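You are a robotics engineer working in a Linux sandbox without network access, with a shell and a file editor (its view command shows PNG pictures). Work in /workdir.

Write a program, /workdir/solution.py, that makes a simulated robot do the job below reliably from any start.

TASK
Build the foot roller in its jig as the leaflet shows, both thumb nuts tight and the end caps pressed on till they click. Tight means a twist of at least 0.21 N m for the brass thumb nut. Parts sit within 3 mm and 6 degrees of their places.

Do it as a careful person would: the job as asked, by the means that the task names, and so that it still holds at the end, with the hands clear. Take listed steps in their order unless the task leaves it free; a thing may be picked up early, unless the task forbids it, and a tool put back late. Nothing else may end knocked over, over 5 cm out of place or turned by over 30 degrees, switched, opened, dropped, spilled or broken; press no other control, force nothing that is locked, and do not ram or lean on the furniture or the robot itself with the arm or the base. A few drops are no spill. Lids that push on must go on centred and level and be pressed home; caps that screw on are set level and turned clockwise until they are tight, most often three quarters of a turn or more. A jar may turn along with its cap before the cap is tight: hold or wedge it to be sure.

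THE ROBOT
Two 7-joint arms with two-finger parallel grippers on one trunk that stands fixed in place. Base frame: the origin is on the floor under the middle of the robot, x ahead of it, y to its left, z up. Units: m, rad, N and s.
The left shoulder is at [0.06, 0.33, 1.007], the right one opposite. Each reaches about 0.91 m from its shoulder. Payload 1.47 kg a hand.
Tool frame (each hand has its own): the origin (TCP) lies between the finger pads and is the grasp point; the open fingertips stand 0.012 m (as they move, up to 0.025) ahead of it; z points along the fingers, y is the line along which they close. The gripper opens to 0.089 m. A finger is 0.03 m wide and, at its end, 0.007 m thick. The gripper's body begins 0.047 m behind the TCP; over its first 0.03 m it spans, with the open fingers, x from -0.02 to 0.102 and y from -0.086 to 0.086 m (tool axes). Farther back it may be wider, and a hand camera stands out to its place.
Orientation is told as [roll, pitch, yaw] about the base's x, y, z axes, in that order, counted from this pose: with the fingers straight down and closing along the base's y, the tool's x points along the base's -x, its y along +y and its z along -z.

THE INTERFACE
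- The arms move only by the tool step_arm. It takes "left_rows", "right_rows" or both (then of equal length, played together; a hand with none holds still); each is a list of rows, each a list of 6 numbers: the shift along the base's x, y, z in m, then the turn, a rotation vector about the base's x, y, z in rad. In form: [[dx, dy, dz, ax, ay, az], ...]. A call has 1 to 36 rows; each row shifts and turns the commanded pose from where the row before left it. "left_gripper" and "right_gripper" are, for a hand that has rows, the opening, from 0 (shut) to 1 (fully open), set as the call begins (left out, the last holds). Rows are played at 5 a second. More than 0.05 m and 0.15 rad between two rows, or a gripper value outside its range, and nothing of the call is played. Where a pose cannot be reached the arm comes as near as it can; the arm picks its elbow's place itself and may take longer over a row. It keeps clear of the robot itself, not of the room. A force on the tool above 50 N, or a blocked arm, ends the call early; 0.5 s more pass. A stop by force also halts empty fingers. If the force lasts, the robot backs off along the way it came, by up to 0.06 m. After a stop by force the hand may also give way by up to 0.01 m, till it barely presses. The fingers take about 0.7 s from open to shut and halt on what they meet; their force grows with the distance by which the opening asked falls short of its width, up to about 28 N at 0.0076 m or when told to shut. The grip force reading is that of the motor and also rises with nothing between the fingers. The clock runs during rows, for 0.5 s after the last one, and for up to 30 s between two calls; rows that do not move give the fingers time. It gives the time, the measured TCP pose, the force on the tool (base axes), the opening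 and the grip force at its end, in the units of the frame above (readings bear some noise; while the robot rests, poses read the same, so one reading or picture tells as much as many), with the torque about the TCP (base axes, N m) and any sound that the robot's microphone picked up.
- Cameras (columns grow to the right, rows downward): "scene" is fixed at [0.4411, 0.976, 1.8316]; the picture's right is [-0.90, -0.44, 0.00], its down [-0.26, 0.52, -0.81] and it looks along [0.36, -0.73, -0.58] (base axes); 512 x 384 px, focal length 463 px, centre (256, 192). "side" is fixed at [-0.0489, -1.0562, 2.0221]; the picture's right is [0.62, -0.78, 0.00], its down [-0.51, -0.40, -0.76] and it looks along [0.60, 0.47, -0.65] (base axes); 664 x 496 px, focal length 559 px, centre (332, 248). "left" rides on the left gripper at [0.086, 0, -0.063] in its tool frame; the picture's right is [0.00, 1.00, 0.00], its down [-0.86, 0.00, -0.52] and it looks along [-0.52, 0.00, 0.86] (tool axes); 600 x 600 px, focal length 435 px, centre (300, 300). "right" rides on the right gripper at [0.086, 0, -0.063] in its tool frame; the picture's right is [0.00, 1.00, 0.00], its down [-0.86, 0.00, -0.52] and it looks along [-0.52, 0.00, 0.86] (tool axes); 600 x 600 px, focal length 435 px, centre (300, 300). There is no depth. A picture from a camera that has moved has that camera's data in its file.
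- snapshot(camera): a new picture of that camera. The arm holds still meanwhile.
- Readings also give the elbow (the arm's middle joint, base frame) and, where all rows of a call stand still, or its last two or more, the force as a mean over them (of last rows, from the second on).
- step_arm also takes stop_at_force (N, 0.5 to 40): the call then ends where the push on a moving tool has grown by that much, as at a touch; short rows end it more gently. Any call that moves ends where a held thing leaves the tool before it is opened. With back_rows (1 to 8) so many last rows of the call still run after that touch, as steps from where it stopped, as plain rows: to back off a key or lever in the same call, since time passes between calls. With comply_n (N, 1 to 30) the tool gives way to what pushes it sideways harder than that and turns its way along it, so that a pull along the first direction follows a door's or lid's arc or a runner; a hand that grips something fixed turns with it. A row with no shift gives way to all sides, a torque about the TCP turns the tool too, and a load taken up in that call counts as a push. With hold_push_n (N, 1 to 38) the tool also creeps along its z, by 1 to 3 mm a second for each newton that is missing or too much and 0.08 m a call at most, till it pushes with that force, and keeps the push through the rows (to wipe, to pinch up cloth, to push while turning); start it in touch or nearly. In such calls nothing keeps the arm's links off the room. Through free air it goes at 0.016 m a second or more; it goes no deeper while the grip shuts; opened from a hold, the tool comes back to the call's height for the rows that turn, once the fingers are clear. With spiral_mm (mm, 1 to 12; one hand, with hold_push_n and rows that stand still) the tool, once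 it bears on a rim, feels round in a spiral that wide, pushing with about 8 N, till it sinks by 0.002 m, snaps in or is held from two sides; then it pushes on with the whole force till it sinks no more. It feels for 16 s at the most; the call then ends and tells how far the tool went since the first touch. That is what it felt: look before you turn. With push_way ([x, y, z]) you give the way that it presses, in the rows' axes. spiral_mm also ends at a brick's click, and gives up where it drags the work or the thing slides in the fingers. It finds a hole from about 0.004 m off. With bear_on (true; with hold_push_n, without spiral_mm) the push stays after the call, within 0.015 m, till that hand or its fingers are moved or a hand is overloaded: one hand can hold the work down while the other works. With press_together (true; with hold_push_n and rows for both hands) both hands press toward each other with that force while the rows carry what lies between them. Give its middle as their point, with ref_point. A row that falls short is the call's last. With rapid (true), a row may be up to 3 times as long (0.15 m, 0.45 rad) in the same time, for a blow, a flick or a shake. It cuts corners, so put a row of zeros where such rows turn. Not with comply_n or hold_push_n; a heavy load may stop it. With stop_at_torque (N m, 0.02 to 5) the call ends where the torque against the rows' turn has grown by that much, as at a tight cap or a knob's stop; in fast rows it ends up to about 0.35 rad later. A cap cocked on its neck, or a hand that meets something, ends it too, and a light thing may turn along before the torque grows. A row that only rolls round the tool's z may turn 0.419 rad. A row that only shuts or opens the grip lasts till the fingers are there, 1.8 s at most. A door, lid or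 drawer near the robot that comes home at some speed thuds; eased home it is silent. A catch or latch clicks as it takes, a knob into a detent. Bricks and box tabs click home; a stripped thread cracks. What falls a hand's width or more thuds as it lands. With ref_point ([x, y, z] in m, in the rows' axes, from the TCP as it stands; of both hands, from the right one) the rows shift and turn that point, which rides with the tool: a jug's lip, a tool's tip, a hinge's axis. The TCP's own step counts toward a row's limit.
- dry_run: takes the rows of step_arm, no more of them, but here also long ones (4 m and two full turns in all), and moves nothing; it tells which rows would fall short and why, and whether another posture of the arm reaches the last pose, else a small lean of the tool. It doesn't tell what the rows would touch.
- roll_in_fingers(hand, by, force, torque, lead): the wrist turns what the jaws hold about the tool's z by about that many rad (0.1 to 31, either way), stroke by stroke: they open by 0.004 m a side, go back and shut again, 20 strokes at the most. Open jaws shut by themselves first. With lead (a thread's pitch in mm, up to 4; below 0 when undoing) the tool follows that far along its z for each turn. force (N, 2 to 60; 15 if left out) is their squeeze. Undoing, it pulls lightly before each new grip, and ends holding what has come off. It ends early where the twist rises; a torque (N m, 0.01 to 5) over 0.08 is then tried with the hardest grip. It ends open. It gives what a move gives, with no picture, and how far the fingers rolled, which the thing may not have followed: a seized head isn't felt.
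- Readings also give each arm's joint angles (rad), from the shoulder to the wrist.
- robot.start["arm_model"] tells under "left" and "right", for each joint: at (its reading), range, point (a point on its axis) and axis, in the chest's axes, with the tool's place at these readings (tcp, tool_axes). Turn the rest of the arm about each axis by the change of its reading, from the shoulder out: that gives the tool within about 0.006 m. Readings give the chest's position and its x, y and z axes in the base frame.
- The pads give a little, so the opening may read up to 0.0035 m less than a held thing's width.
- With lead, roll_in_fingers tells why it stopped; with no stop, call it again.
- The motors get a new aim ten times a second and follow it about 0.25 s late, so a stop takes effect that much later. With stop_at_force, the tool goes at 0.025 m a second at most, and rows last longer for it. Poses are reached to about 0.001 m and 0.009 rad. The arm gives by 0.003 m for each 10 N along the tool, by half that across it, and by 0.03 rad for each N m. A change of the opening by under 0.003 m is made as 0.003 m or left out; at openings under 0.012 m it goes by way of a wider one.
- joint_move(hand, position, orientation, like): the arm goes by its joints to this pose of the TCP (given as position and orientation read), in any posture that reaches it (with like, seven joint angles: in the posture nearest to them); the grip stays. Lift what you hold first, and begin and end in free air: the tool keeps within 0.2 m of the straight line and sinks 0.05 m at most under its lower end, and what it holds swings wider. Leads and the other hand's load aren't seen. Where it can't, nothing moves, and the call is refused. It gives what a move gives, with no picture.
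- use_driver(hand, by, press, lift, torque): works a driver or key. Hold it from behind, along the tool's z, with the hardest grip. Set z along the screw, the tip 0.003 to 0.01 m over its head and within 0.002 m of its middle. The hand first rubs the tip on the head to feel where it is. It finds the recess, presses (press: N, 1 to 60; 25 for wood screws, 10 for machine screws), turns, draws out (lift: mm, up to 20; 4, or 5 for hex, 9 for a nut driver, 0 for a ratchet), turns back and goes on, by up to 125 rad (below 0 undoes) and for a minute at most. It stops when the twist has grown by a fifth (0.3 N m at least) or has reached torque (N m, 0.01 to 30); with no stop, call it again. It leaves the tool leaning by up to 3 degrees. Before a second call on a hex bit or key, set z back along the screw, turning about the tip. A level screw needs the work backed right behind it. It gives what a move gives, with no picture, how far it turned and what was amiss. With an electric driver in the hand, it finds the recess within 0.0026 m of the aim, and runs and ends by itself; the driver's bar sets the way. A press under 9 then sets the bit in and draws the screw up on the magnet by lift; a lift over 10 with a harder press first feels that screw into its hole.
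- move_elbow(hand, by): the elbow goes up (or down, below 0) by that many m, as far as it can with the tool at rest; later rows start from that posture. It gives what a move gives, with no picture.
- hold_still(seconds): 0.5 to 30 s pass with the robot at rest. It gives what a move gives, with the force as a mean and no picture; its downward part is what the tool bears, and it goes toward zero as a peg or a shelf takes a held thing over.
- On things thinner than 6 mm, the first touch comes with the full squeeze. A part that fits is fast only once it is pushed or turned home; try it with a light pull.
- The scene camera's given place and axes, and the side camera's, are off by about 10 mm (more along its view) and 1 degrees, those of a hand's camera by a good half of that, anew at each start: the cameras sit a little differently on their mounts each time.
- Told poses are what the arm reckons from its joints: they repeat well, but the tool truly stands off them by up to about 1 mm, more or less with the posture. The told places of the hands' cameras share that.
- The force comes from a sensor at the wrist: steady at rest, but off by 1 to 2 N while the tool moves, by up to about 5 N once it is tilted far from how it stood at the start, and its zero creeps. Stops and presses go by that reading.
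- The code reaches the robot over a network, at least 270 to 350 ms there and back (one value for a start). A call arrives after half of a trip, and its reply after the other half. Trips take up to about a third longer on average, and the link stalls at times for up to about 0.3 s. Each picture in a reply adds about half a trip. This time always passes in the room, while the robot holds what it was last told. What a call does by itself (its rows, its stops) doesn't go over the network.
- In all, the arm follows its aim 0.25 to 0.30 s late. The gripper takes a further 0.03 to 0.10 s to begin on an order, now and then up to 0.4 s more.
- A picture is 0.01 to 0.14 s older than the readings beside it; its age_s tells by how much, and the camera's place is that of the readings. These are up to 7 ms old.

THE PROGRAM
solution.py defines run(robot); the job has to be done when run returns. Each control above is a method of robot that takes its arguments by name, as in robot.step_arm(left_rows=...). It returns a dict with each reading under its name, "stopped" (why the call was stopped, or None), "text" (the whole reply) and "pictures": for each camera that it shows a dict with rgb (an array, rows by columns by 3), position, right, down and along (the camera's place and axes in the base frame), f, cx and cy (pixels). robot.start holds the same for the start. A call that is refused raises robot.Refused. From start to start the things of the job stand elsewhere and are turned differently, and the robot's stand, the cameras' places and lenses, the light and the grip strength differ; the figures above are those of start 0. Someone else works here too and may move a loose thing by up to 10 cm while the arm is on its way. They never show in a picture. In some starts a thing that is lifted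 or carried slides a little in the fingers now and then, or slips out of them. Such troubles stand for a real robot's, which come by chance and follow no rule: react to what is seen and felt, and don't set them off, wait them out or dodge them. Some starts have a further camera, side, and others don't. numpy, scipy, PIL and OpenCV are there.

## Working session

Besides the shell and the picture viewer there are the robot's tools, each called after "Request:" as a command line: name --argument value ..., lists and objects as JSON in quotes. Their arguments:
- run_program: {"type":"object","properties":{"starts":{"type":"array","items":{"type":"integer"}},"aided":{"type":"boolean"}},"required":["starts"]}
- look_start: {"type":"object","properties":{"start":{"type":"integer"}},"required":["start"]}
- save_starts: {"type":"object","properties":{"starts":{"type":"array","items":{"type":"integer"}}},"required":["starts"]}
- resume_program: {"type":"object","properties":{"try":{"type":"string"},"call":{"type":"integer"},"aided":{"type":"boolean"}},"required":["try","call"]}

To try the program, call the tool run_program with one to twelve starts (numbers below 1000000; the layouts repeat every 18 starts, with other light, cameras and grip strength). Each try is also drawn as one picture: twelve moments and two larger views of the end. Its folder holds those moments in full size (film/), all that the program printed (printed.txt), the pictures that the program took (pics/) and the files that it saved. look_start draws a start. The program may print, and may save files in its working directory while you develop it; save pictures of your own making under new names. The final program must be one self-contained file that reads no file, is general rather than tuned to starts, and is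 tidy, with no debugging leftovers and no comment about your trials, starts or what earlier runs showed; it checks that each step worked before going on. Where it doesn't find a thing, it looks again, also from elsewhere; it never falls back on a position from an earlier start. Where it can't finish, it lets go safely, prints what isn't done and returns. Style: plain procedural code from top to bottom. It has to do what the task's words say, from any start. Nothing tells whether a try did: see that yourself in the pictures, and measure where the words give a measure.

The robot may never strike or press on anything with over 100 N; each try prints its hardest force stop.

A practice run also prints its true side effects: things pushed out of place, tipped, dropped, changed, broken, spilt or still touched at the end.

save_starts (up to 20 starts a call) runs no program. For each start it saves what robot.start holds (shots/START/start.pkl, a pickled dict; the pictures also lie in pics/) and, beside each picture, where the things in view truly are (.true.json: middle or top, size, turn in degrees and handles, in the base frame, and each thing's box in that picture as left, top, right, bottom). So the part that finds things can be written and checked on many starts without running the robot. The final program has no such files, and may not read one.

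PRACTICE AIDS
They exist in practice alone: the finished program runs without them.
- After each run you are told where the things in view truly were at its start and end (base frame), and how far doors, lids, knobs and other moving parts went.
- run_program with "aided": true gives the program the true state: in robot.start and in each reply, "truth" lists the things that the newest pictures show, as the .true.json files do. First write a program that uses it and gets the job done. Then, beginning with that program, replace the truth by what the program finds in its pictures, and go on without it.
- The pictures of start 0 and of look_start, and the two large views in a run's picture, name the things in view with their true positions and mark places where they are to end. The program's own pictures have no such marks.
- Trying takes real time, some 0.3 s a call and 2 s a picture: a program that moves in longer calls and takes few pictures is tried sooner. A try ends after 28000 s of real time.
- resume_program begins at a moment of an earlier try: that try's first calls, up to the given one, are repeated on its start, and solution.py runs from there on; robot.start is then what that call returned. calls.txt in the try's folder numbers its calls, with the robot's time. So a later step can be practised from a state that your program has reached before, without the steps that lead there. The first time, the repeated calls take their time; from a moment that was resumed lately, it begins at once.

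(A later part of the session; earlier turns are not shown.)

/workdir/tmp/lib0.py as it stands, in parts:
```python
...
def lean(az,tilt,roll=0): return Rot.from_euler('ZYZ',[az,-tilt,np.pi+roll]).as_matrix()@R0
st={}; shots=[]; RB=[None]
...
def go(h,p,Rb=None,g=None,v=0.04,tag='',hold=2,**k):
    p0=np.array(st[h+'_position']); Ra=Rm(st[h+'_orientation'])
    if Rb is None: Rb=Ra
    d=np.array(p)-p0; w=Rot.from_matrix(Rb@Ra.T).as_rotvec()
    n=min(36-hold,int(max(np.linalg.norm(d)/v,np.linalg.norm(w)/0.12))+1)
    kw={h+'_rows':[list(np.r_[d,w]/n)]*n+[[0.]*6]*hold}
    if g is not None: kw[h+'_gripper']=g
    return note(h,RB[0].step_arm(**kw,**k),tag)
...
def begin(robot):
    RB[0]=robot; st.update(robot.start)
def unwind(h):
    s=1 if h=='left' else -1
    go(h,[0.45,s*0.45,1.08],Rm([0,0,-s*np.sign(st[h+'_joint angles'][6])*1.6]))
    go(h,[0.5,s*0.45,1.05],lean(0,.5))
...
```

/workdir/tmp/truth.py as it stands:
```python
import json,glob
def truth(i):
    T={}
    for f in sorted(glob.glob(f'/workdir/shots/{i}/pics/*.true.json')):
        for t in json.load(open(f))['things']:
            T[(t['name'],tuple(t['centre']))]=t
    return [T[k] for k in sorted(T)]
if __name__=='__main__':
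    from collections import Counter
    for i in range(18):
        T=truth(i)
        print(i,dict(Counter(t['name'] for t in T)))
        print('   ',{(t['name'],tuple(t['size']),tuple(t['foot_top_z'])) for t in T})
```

Request:
resume_program --try "007_start5" --call 83 --aided true

```text
start 5: the program ran to its end; ended at 355 s after 56 calls; force stops 0; side effects: none; picture: runs/010_start5/film.png
truly, at the start (base frame, m): ribbed roller middle [0.662, 0.411, 0.768], turned -93.0 degrees; studded roller middle [0.786, 0.285, 0.763], turned 98.0 degrees; studded roller middle [0.678, -0.351, 0.768], turned -21.0 degrees; ribbed roller middle [0.649, 0.198, 0.768], turned -93.0 degrees; studded roller middle [0.678, -0.199, 0.768], turned -90.0 degrees; jade roller middle [0.658, 0.34, 0.768], turned -93.0 degrees; jade roller middle [0.729, 0.264, 0.768], turned -93.0 degrees; studded roller middle [0.66, -0.444, 0.768], turned 174.0 degrees; ribbed roller middle [0.749, 0.35, 0.768], turned 132.0 degrees; studded roller middle [0.678, -0.27, 0.768], turned -90.0 degrees; studded roller middle [0.653, 0.269, 0.768], turned -93.0 degrees; ribbed roller middle [0.725, 0.193, 0.768], turned -93.0 degrees; side bar middle [0.76, -0.305, 0.757], turned -90.0 degrees; brass thumb nut middle [0.608, -0.199, 0.758], turned 90.0 degrees; black end cap middle [0.608, -0.341, 0.757], turned 90.0 degrees; brass thumb nut middle [0.608, -0.27, 0.758], turned 90.0 degrees
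truly, at the end (base frame, m): ribbed roller middle [0.662, 0.411, 0.768], turned -93.0 degrees; studded roller middle [0.786, 0.285, 0.763], turned 98.0 degrees; studded roller middle [0.678, -0.351, 0.768], turned -21.0 degrees; ribbed roller middle [0.649, 0.198, 0.768], turned -93.0 degrees; studded roller middle [0.678, -0.199, 0.768], turned -90.0 degrees; jade roller middle [0.658, 0.34, 0.768], turned -93.0 degrees; jade roller middle [0.729, 0.264, 0.768], turned -93.0 degrees; studded roller middle [0.66, -0.444, 0.768], turned 174.0 degrees; ribbed roller middle [0.749, 0.35, 0.768], turned 132.0 degrees; studded roller middle [0.678, -0.27, 0.768], turned -90.0 degrees; studded roller middle [0.653, 0.269, 0.768], turned -93.0 degrees; ribbed roller middle [0.725, 0.193, 0.768], turned -93.0 degrees; side bar middle [0.73, 0.002, 0.893], turned -90.0 degrees; brass thumb nut middle [0.73, 0.07, 0.91], turned 152.0 degrees; brass thumb nut middle [0.608, -0.27, 0.758], turned 90.0 degrees; axle frame middle [0.73, 0.001, 0.832], turned -90.0 degrees
.13, 0.16] w 0.0282 24.5 
324 twist [0.7319, 0.071, 0.933] F [1.4, 3.2, 0.7] T [0.12, -0.18, 0.17] w 0.0282 23.5 
[{'name': 'brass thumb nut', 'centre': [0.728, 0.069, 0.911], 'size': [0.028, 0.027, 0.019], 'yaw': 152.0, 'tilt': 1, 'foot_top_z': [0.901, 0.921]}, {'name': 'brass thumb nut', 'centre': [0.608, -0.27, 0.758], 'size': [0.028, 0.027, 0.019], 'yaw': 90.0, 'tilt': 0, 'foot_top_z': [0.749, 0.768]}]
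327 grip [0.7325, 0.0709, 0.933] F [-0.6, -0.3, -0.1] T [0.05, -0.08, 0.01] w 0.04 0.1 
329  [0.7306, 0.07, 0.9316] F [-0.7, -0.1, -0.3] T [0.04, -0.1, -0.02] w 0.04 0.1 
330 grip [0.7307, 0.0697, 0.9317] F [-0.4, -1.0, 0.2] T [0.06, -0.04, -0.04] w 0.0269 23.8 
332 twist [0.7308, 0.0698, 0.9317] F [0.3, -0.5, 0.4] T [0.06, -0.02, -0.28] w 0.0262 23.9 stopped in row 4 (right hand): the torque grew by the amount asked; the commanded pose is now the measured one
[0.003, 0.45, -2.351]
333 grip [0.7309, 0.0697, 0.9314] F [-0.5, -0.1, -0.3] T [0.04, -0.08, -0.02] w 0.04 0.0 
335  [0.7312, 0.0711, 0.9326] F [-0.6, -0.1, -0.3] T [0.04, -0.09, -0.02] w 0.04 0.0 
336 grip [0.7313, 0.0709, 0.933] F [-0.2, -0.7, 0.4] T [0.08, -0.1, -0.01] w 0.0269 24.1 
338 twist [0.7314, 0.071, 0.933] F [0.6, 0.2, 1.0] T [0.03, -0.06, -0.12] w 0.0269 24.2 stopped in row 4 (right hand): the torque grew by the amount asked; the commanded pose is now the measured one
[0.005, 0.454, -2.365]
339 grip [0.7313, 0.071, 0.9327] F [-0.6, 0.0, -0.2] T [0.02, -0.07, -0.01] w 0.04 0.0 
341  [0.7316, 0.0711, 0.9324] F [-0.5, -0.1, -0.2] T [0.04, -0.07, -0.01] w 0.04 0.0 
342 grip [0.7316, 0.071, 0.9325] F [-0.2, -0.2, -0.1] T [0.03, -0.06, -0.03] w 0.0269 24.4 
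348 twist [0.7318, 0.0711, 0.9324] F [0.7, 2.0, -0.4] T [0.05, -0.23, 0.23] w 0.0275 23.9 
[-0.005, 0.452, -2.597]
349 grip [0.7319, 0.0703, 0.932] F [-0.6, -0.1, -0.3] T [0.03, -0.09, -0.01] w 0.04 0.1 
351  [0.7311, 0.071, 0.9321] F [-0.4, 0.1, -0.5] T [0.01, -0.07, -0.03] w 0.04 0.1 
352 grip [0.7311, 0.0709, 0.9321] F [-0.7, -0.1, -0.4] T [0.01, -0.08, -0.03] w 0.0269 23.9 
[{'name': 'brass thumb nut', 'centre': [0.73, 0.07, 0.91], 'size': [0.028, 0.027, 0.019], 'yaw': 152.0, 'tilt': 0, 'foot_top_z': [0.901, 0.92]}, {'name': 'brass thumb nut', 'centre': [0.608, -0.27, 0.758], 'size': [0.028, 0.027, 0.019], 'yaw': 90.0, 'tilt': 0, 'foot_top_z': [0.749, 0.768]}]
354 grip [0.7311, 0.0709, 0.9321] F [-0.6, 0.2, -0.4] T [0.0, -0.09, -0.04] w 0.0403 0.0 
355  [0.7311, 0.0704, 0.9717] F [-0.4, -0.3, -0.1] T [0.06, -0.05, 0.0] w 0.0403 0.0
```

```bash
cd /workdir && cut -c1-230 runs/010_start5/printed.txt
```

```text
269 grip [0.7304, 0.0696, 0.9371] F [-0.5, -0.3, -0.2] T [0.04, -0.07, 0.04] w 0.04 0.0 
273  [0.727, 0.0664, 0.9383] F [-0.5, -0.2, -0.1] T [0.05, -0.05, -0.01] w 0.04 0.1 
275  [0.7271, 0.0662, 0.9314] F [-0.3, -0.3, -0.2] T [0.06, -0.04, 0.0] w 0.04 0.0 
276 grip [0.7276, 0.0658, 0.9316] F [0.6, -0.7, -0.2] T [0.07, -0.03, 0.0] w 0.0275 23.5 
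277 twist [0.7273, 0.0659, 0.9316] F [1.0, -2.3, -0.1] T [0.01, -0.11, 0.15] w 0.0275 24.0 
279 twist [0.7273, 0.066, 0.9316] F [0.4, -1.6, -0.2] T [0.08, -0.06, 0.15] w 0.0275 23.6 
280 twist [0.7273, 0.0661, 0.9316] F [0.3, -0.9, -0.3] T [0.13, 0.0, 0.15] w 0.0275 23.7 
282 twist [0.7271, 0.0663, 0.9316] F [1.1, -1.0, -0.2] T [-0.04, -0.12, 0.19] w 0.0275 23.7 
284 twist [0.7272, 0.0667, 0.9316] F [0.6, -0.6, -0.3] T [0.08, -0.11, 0.18] w 0.0275 24.0 
285 twist [0.7267, 0.0669, 0.9316] F [0.7, -0.2, -0.2] T [0.12, -0.06, 0.23] w 0.0275 23.6 
286 twist [0.727, 0.0672, 0.9315] F [0.7, -0.2, 0.0] T [0.12, -0.06, 0.14] w 0.0282 23.9 
288 twist [0.7265, 0.0674, 0.9317] F [0.8, -0.2, -0.1] T [0.15, -0.1, 0.17] w 0.0282 23.7 
289 twist [0.7267, 0.0678, 0.9317] F [1.2, -0.1, -0.4] T [0.05, -0.12, 0.17] w 0.0282 23.9 
291 twist [0.7265, 0.068, 0.9316] F [0.7, 1.5, -0.4] T [0.1, -0.1, 0.11] w 0.0282 23.6 
292 twist [0.7261, 0.068, 0.9317] F [1.2, 1.4, -0.1] T [0.03, -0.15, 0.16] w 0.0282 24.0 
294 twist [0.7263, 0.0679, 0.9316] F [1.3, 1.3, 0.0] T [0.04, -0.16, 0.11] w 0.0282 24.0 
295 twist [0.7269, 0.068, 0.9314] F [1.0, 0.1, -0.2] T [0.12, -0.12, 0.11] w 0.0275 23.8 
297 twist [0.7265, 0.0679, 0.9313] F [0.8, 0.1, -0.2] T [0.07, -0.1, 0.07] w 0.0275 23.9 
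[{'name': 'brass thumb nut', 'centre': [0.729, 0.07, 0.911], 'size': [0.028, 0.027, 0.019], 'yaw': 158.0, 'tilt': 0, 'foot_top_z': [0.901, 0.92]}, {'name': 'brass thumb nut', 'centre': [0.608, -0.27, 0.758], 'size': [0.028, 0.027,
298 grip [0.7265, 0.0679, 0.9312] F [-0.4, -0.4, -0.3] T [0.07, -0.06, 0.03] w 0.04 0.1 
301  [0.7307, 0.0709, 0.938] F [-0.4, -0.3, -0.1] T [0.06, -0.05, -0.01] w 0.04 0.1 
302  [0.7313, 0.0702, 0.932] F [-0.4, -0.3, 0.1] T [0.04, -0.04, 0.0] w 0.04 0.0 
304 grip [0.7314, 0.0704, 0.9326] F [0.2, -0.3, -0.1] T [-0.03, -0.05, 0.06] w 0.0269 24.4 
305 twist [0.7314, 0.0704, 0.9326] F [0.8, -0.4, -0.1] T [0.05, -0.1, 0.33] w 0.0269 23.5 
307 twist [0.7315, 0.0704, 0.9326] F [0.8, -0.2, -0.3] T [-0.02, -0.11, 0.29] w 0.0269 24.2 
308 twist [0.7316, 0.0704, 0.9326] F [1.0, -0.4, -0.2] T [-0.03, -0.09, 0.34] w 0.0269 24.1 
310 twist [0.7315, 0.0703, 0.9326] F [0.4, -1.0, -0.1] T [-0.04, -0.09, 0.35] w 0.0272 23.3 
311 twist [0.7315, 0.0704, 0.9327] F [0.6, -0.3, 0.1] T [-0.01, -0.06, 0.23] w 0.0272 23.9 
313 twist [0.7319, 0.0706, 0.9326] F [0.5, -0.2, 0.0] T [0.07, -0.08, 0.2] w 0.0275 24.4 
314 twist [0.7313, 0.0707, 0.9328] F [1.3, 1.1, -0.4] T [0.01, -0.2, 0.27] w 0.0275 23.9 
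316 twist [0.7319, 0.0706, 0.9328] F [0.7, 1.7, -0.1] T [0.2, -0.06, 0.2] w 0.0275 23.7 
317 twist [0.7314, 0.0709, 0.9329] F [1.2, 2.3, 0.1] T [0.11, -0.14, 0.22] w 0.0275 24.1 
318 twist [0.7318, 0.071, 0.9329] F [1.2, 2.0, 0.2] T [0.07, -0.15, 0.21] w 0.0282 23.8 
320 twist [0.7316, 0.071, 0.9329] F [1.0, 3.1, 1.2] T [0.15, -0.09, 0.2] w 0.0282 23.5 
321 twist [0.7315, 0.071, 0.933] F [1.2, 3.1, 1.2] T [0.08, -0.12, 0.17] w 0.0282 23.8 
323 twist [0.7314, 0.0709, 0.9331] F [1.3, 2.9, 1.4] T [0.13, -0.13, 0.16] w 0.0282 24.5 
324 twist [0.7319, 0.071, 0.933] F [1.4, 3.2, 0.7] T [0.12, -0.18, 0.17] w 0.0282 23.5 
[{'name': 'brass thumb nut', 'centre': [0.728, 0.069, 0.911], 'size': [0.028, 0.027, 0.019], 'yaw': 152.0, 'tilt': 1, 'foot_top_z': [0.901, 0.921]}, {'name': 'brass thumb nut', 'centre': [0.608, -0.27, 0.758], 'size': [0.028, 0.02
327 grip [0.7325, 0.0709, 0.933] F [-0.6, -0.3, -0.1] T [0.05, -0.08, 0.01] w 0.04 0.1 
329  [0.7306, 0.07, 0.9316] F [-0.7, -0.1, -0.3] T [0.04, -0.1, -0.02] w 0.04 0.1 
330 grip [0.7307, 0.0697, 0.9317] F [-0.4, -1.0, 0.2] T [0.06, -0.04, -0.04] w 0.0269 23.8 
332 twist [0.7308, 0.0698, 0.9317] F [0.3, -0.5, 0.4] T [0.06, -0.02, -0.28] w 0.0262 23.9 stopped in row 4 (right hand): the torque grew by the amount asked; the commanded pose is now the measured one
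[0.003, 0.45, -2.351]
333 grip [0.7309, 0.0697, 0.9314] F [-0.5, -0.1, -0.3] T [0.04, -0.08, -0.02] w 0.04 0.0 
335  [0.7312, 0.0711, 0.9326] F [-0.6, -0.1, -0.3] T [0.04, -0.09, -0.02] w 0.04 0.0 
336 grip [0.7313, 0.0709, 0.933] F [-0.2, -0.7, 0.4] T [0.08, -0.1, -0.01] w 0.0269 24.1 
338 twist [0.7314, 0.071, 0.933] F [0.6, 0.2, 1.0] T [0.03, -0.06, -0.12] w 0.0269 24.2 stopped in row 4 (right hand): the torque grew by the amount asked; the commanded pose is now the measured one
[0.005, 0.454, -2.365]
339 grip [0.7313, 0.071, 0.9327] F [-0.6, 0.0, -0.2] T [0.02, -0.07, -0.01] w 0.04 0.0 
341  [0.7316, 0.0711, 0.9324] F [-0.5, -0.1, -0.2] T [0.04, -0.07, -0.01] w 0.04 0.0 
342 grip [0.7316, 0.071, 0.9325] F [-0.2, -0.2, -0.1] T [0.03, -0.06, -0.03] w 0.0269 24.4 
348 twist [0.7318, 0.0711, 0.9324] F [0.7, 2.0, -0.4] T [0.05, -0.23, 0.23] w 0.0275 23.9 
[-0.005, 0.452, -2.597]
349 grip [0.7319, 0.0703, 0.932] F [-0.6, -0.1, -0.3] T [0.03, -0.09, -0.01] w 0.04 0.1 
351  [0.7311, 0.071, 0.9321] F [-0.4, 0.1, -0.5] T [0.01, -0.07, -0.03] w 0.04 0.1 
352 grip [0.7311, 0.0709, 0.9321] F [-0.7, -0.1, -0.4] T [0.01, -0.08, -0.03] w 0.0269 23.9 
[{'name': 'brass thumb nut', 'centre': [0.73, 0.07, 0.91], 'size': [0.028, 0.027, 0.019], 'yaw': 152.0, 'tilt': 0, 'foot_top_z': [0.901, 0.92]}, {'name': 'brass thumb nut', 'centre': [0.608, -0.27, 0.758], 'size': [0.028, 0.027, 0
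354 grip [0.7311, 0.0709, 0.9321] F [-0.6, 0.2, -0.4] T [0.0, -0.09, -0.04] w 0.0403 0.0 
355  [0.7311, 0.0704, 0.9717] F [-0.4, -0.3, -0.1] T [0.06, -0.05, 0.0] w 0.0403 0.0 
```

```bash
cd /workdir
python3 - <<'E'
import pickle,cv2,numpy as np
S=pickle.load(open('runs/004_start0/shots.pkl','rb'))
print([(i,h,s['tag'],np.round(p['position'],2).tolist()) for i,(h,p,s) in enumerate(S)])
ims=[S[i][1]['rgb'] for i in (3,4,6,23,26,28)]
cv2.imwrite('tmp/a.png',np.vstack([np.hstack(ims[:3]),np.hstack(ims[3:])])[...,::-1])
E
```

```text
[(0, 'right', 'survey', [0.68, -0.5, 1.08]), (1, 'right', 'fingers', [0.66, -0.45, 1.1]), (2, 'right', 'fingers', [0.66, -0.45, 1.1]), (3, 'right', 'fingers', [0.66, -0.45, 1.1]), (4, 'right', 'fingers', [0.66, -0.45, 1.1]), (5, 'right', 'fingers', [0.66, -0.45, 1.1]), (6, 'right', 'jig', [0.73, -0.2, 1.09]), (7, 'right', 'jig', [0.73, -0.2, 1.05]), (8, 'right', 'jig', [0.73, -0.2, 1.07]), (9, 'right', 'jig', [0.73, -0.2, 1.07]), (10, 'right', 'jig', [0.62, -0.2, 1.07]), (11, 'right', 'jig', [0.79, -0.2, 1.08]), (12, 'right', 'jig', [0.66, -0.07, 1.09]), (13, 'right', 'jig', [0.71, -0.35, 1.09]), (14, 'right', 'jig', [0.63, -0.12, 1.07]), (15, 'right', 'jig', [0.66, -0.31, 1.07]), (16, 'right', 'rod', [0.78, -0.26, 1.05]), (17, 'right', 'rod', [0.78, -0.21, 1.05]), (18, 'right', 'rod', [0.78, -0.17, 1.04]), (19, 'right', 'rod', [0.78, -0.12, 1.05]), (20, 'right', 'hover', [0.66, -0.5, 0.95]), (21, 'left', 'survey', [0.68, 0.1, 1.08]), (22, 'left', 'tray', [0.7, 0.05, 1.05]), (23, 'left', 'tray', [0.7, 0.05, 1.05]), (24, 'left', 'tray', [0.6, 0.07, 1.03]), (25, 'left', 'tray', [0.8, 0.03, 1.03]), (26, 'left', 'tray', [0.68, 0.19, 1.05]), (27, 'left', 'tray', [0.63, -0.07, 1.05]), (28, 'left', 'tray', [0.7, 0.05, 0.95]), (29, 'left', 'other', [0.5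, 0.08, 1.1]), (30, 'left', 'other', [0.5, 0.08, 1.1]), (31, 'left', 'other', [0.5, 0.08, 1.1]), (32, 'left', 'other', [0.5, 0.08, 1.1])]
```

View /workdir/tmp/a.png

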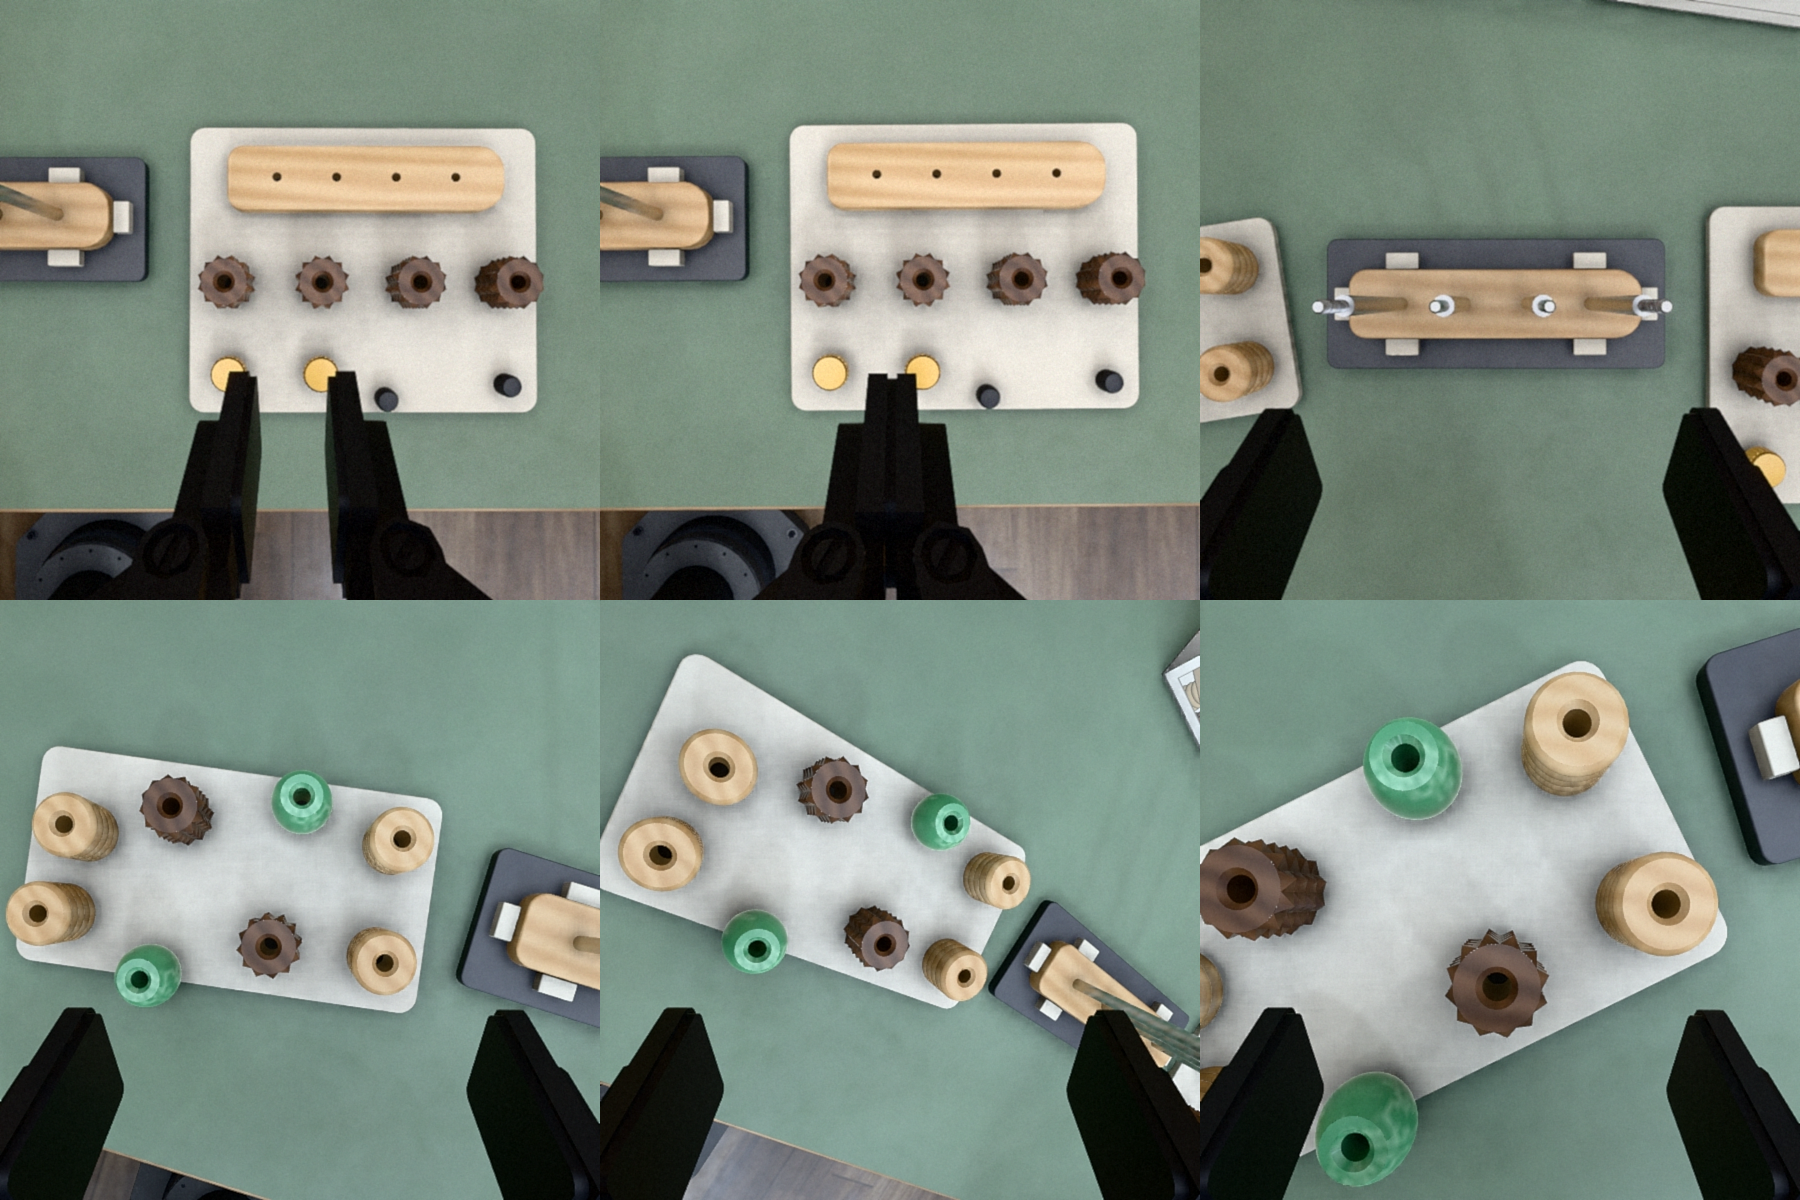

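```bash
cd /workdir && python3 - <<'E'
import sys; sys.path.insert(0,'tmp')
from truth import truth
import numpy as np,cv2
ims=[]
for i in range(18):
    T=truth(i)
    im=np.full((300,440,3),255,np.uint8)
    def px(p): return (int((0.5-p[1])*360),int((1.0-p[0])*360+40))
    odd=[]
    for t in T:
        n=t['name']; c=t['centre']
        col={'ribbed roller':(90,170,220),'studded roller':(30,50,110),'jade roller':(60,180,60),'brass thumb nut':(0,220,255),'black end cap':(0,0,0)}.get(n)
        if col: 
            cv2.circle(im,px(c),int(t['size'][0]*180),col,-1)
            if t['tilt']>2: cv2.circle(im,px(c),10,(0,0,255),1); odd.append((n[:4],c,t['tilt'],t['yaw'],t['size']))
        elif 'bar'==n[-3:]:
            a=np.radians(t['yaw']); d=np.array([np.cos(a),np.sin(a),0])*.1
            cv2.line(im,px(c+d),px(c-d),(150,200,240),16)
            if t['tilt']>0 or abs(t['yaw']+90)>1: odd.append((n,c,t['tilt'],t['yaw']))
    print(i,odd)
    cv2.putText(im,str(i),(5,25),0,.8,(0,0,0),2)
    cv2.circle(im,px((.06,.33)),int(.705*360),(200,200,200),1);cv2.circle(im,px((.06,-.33)),int(.705*360),(200,200,200),1)
    ims.append(im[60:240])
ims+= [ims[0]*0]*2
cv2.imwrite('tmp/a.png',np.vstack([np.hstack(ims[k:k+4]) for k in range(0,20,4)]))
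E
```

```text
0 []
1 []
2 []
3 [('jade', [0.531, 0.194, 0.759], 83, -108.0, [0.04, 0.038, 0.038]), ('side bar', [0.702, -0.564, 0.757], 0, -82.0)]
4 []
5 [('stud', [0.786, 0.285, 0.763], 18, 98.0, [0.04, 0.038, 0.038])]
6 [('side bar', [0.72, -0.279, 0.757], 0, -78.0)]
7 [('jade', [0.728, 0.168, 0.759], 180, -107.0, [0.04, 0.038, 0.038])]
8 [('stud', [0.672, -0.585, 0.759], 90, -7.0, [0.04, 0.038, 0.038]), ('stud', [0.806, 0.206, 0.759], 90, 79.0, [0.04, 0.038, 0.038])]
9 []
10 [('jade', [0.748, 0.254, 0.759], 97, -74.0, [0.04, 0.038, 0.038])]
11 [('ribb', [0.734, 0.219, 0.763], 17, 100.0, [0.04, 0.038, 0.038])]
12 []
13 []
14 [('ribb', [0.459, 0.303, 0.764], 20, -171.0, [0.04, 0.038, 0.038]), ('side bar', [0.614, -0.464, 0.757], 0, -106.0), ('stud', [0.515, -0.584, 0.759], 90, -173.0, [0.04, 0.038, 0.038])]
15 [('side bar', [0.774, -0.331, 0.757], 0, 104.0)]
16 [('stud', [0.706, 0.173, 0.759], 90, 85.0, [0.04, 0.038, 0.038])]
17 [('stud', [0.614, -0.535, 0.759], 90, -2.0, [0.04, 0.038, 0.038])]
```

View /workdir/tmp/a.png

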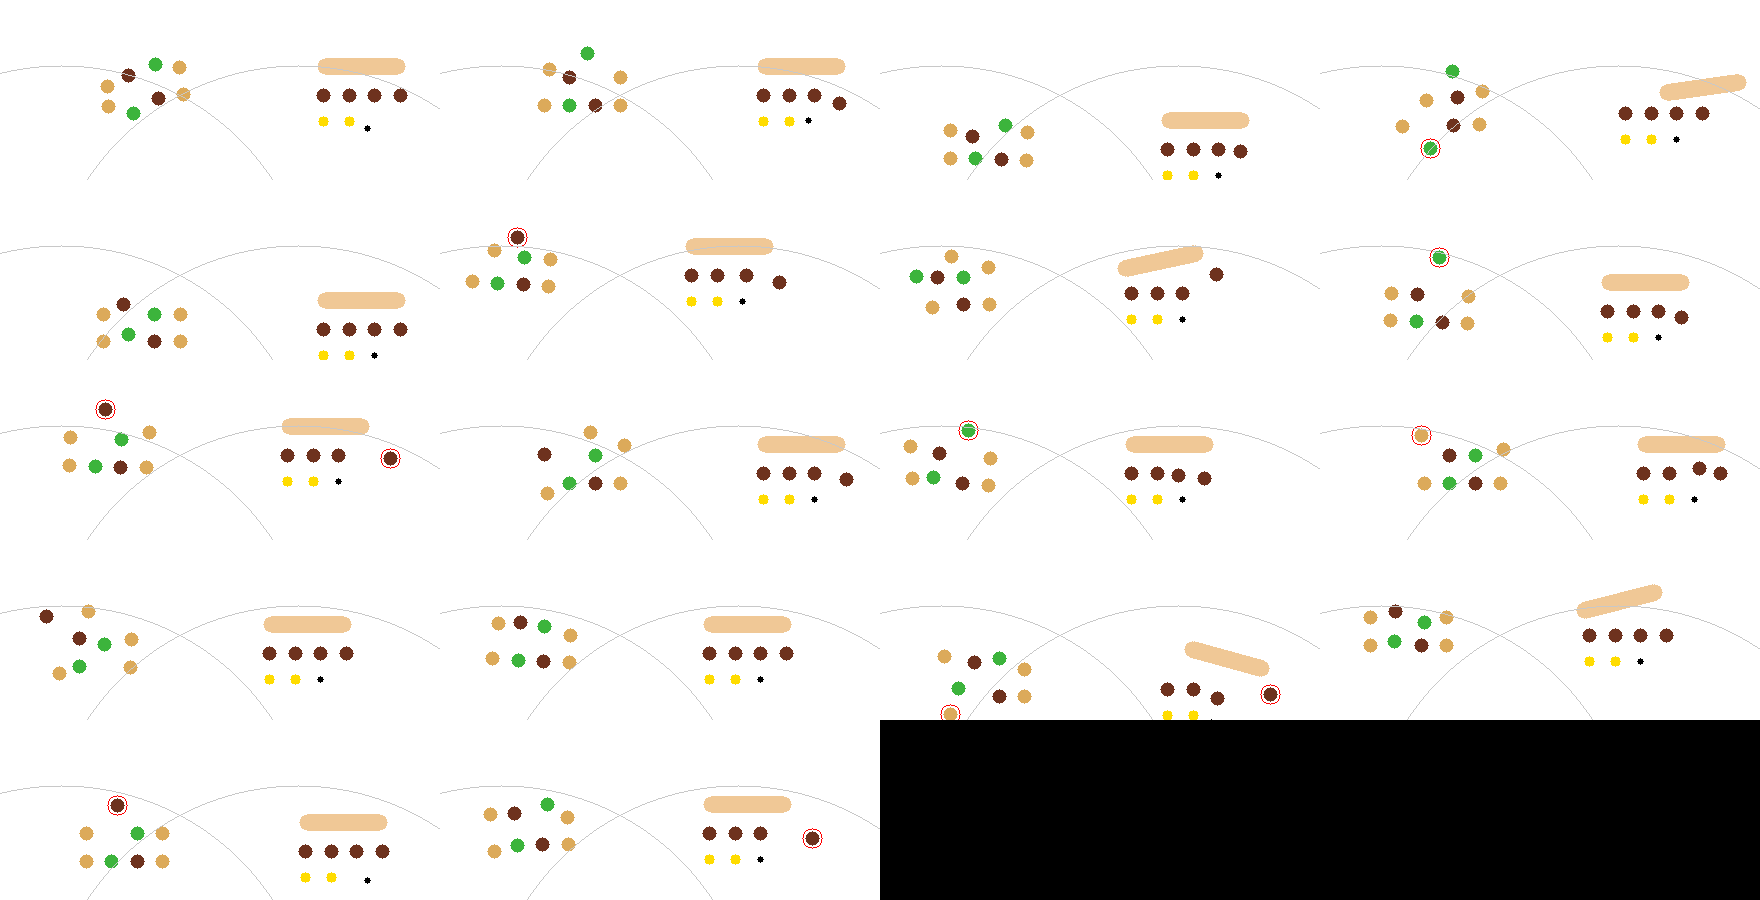

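```bash
cd /workdir && df -h . | tail -1; python3 - <<'E'
import pickle,numpy as np
s=pickle.load(open('shots/0/start.pkl','rb'))
m=s['arm_model']['right']
print(m.keys() if isinstance(m,dict) else m)
for k,v in m.items(): print(k,v)
E
cat tmp/lib0.py - > solution.py <<'E'
import cv2
def shot(h,tag):
    r=RB[0].snapshot(camera=h); p=dict(r['pictures'][h]); p['rgb']=cv2.imencode('.png',p['rgb'])[1]
    shots.append(dict(hand=h,pic=p,tag=tag,truth=r.get('truth'),width=st[h+'_width'],tcp=st[h+'_position'],rpy=st[h+'_orientation']))
    return r.get('truth')
def run(robot):
    begin(robot); rng=np.random.default_rng(int(abs(st['left_position'][0])*1e4))
    T={}
    def add(L):
        for t in L: T[(t['name'],tuple(t['centre']))]=t
    SH={'left':np.array([.06,.33,1.007]),'right':np.array([.06,-.33,1.007])}
    D=lean(0,.5435)
    for h,ys in (('left',(.28,.02)),('right',(-.48,-.2))):
        unwind(h)
        for y in ys:
            go(h,[.62,y,1.08],D); add(shot(h,'survey'))
        if h=='left': go(h,[.42,.5,1.1],D)
    L=list(T.values())
    fr=[t for t in L if t['name']=='axle frame' or t['name']=='grey jig']
    if not fr:
        add(shot('right','survey')); fr=[t for t in T.values() if t['name'] in('axle frame','grey jig')]
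    c=min([t for t in L if 'nut' in t['name']],key=lambda t:-t['centre'][1])['centre']
    J=np.array(fr[0]['centre']) if fr else np.array([c[0]+.122,c[1]+.199,.8])
    h='right'
    go(h,[J[0]-.04,J[1]-.02,.97],lean(.2,.5435)); add(shot(h,'jig'))
    go(h,[J[0]-.06,J[1],.96],lean(0,.8)); add(shot(h,'jig'))
    go(h,[J[0]-.02,J[1],1.0],lean(0,1.35)); add(shot(h,'leaflet'))
    L=[t for t in T.values() if any(k in t['name'] for k in('roller','nut','cap','bar')) and 'board' not in t['name']]
    for h in ('right','left'):
        mine=[t for t in L if (t['centre'][1]>J[1])==(h=='left')]
        odd=[t for t in mine if t['tilt']>2]
        sel=list(odd)
        for kind in ('ribbed','studded','jade','nut','cap','cap','bar'):
            c=[t for t in mine if kind in t['name'] and t not in sel]
            if c: sel.append(c[rng.integers(len(c))])
        for t in sel:
            c=np.array(t['centre']); d=c-SH[h]; az=np.arctan2(d[1],d[0])
            a=az+rng.uniform(-.4,.4); tl=rng.uniform(.5,.85); R=lean(a,tl)
            if 'bar' in t['name']: R=lean(az,.54)
            tag=(t['name'],tuple(t['centre']))
            go(h,np.r_[c[:2],.96],R,1.); shot(h,('high',)+tag)
            if t in odd:
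                for s in (1,-1):
                    Q=lean(az+s*.8,1.05); cam=c-Q@np.array([-.517,0,.856])*.25
                    go(h,cam-Q@np.array([.086,0,-.063])+UP*.02,Q); shot(h,('oblique',)+tag)
                go(h,np.r_[c[:2],.96],R)
            if 'bar' not in t['name']:
                go(h,c+UP*.062,R,(t['size'][0]+.014)/.089); shot(h,('low',)+tag)
                go(h,np.r_[c[:2],.96],R)
        go(h,[.42,SH[h][1]*1.5,1.1],D,1.)
    pickle.dump((shots,list(T.values())),open('data.pkl','wb'))
E
```

```text
/dev/vda        252G  1.7G   80G   3% /
dict_keys(['at', 'range', 'point', 'axis', 'slides', 'tcp', 'tool_axes'])
at [-0.65712, -0.27646, -0.31346, 1.96158, -0.0843, 1.44478, 2.19196]
range [[-3.05433, 3.05433], [-2.02458, 2.05949], [-3.05433, 3.05433], [-0.05236, 3.15905], [-3.05433, 3.05433], [-1.65806, 3.10669], [-3.05433, 3.05433]]
point [[0.06, -0.33, 0.0], [0.06, -0.33, 0.0], [-0.0033, -0.2812, 0.2819], [0.0249, -0.3233, 0.2955], [0.2232, -0.6112, 0.3288], [0.2232, -0.6112, 0.3288], [0.2675, -0.6728, 0.2317]]
axis [[0.0, 0.0, 1.0], [0.6109, 0.7917, 0.0], [-0.216, 0.1667, 0.9621], [0.816, 0.572, 0.0841], [0.5781, -0.8061, -0.1265], [0.8127, 0.5827, 0.0007], [0.0001, 0.001, -1.0]]
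slides [False, False, False, False, False, False, False]
tcp [0.2675, -0.6727, 0.0819]
tool_axes [[-1.0, -0.0008, -0.0001], [-0.0008, 1.0, 0.001], [0.0001, 0.001, -1.0]]
```

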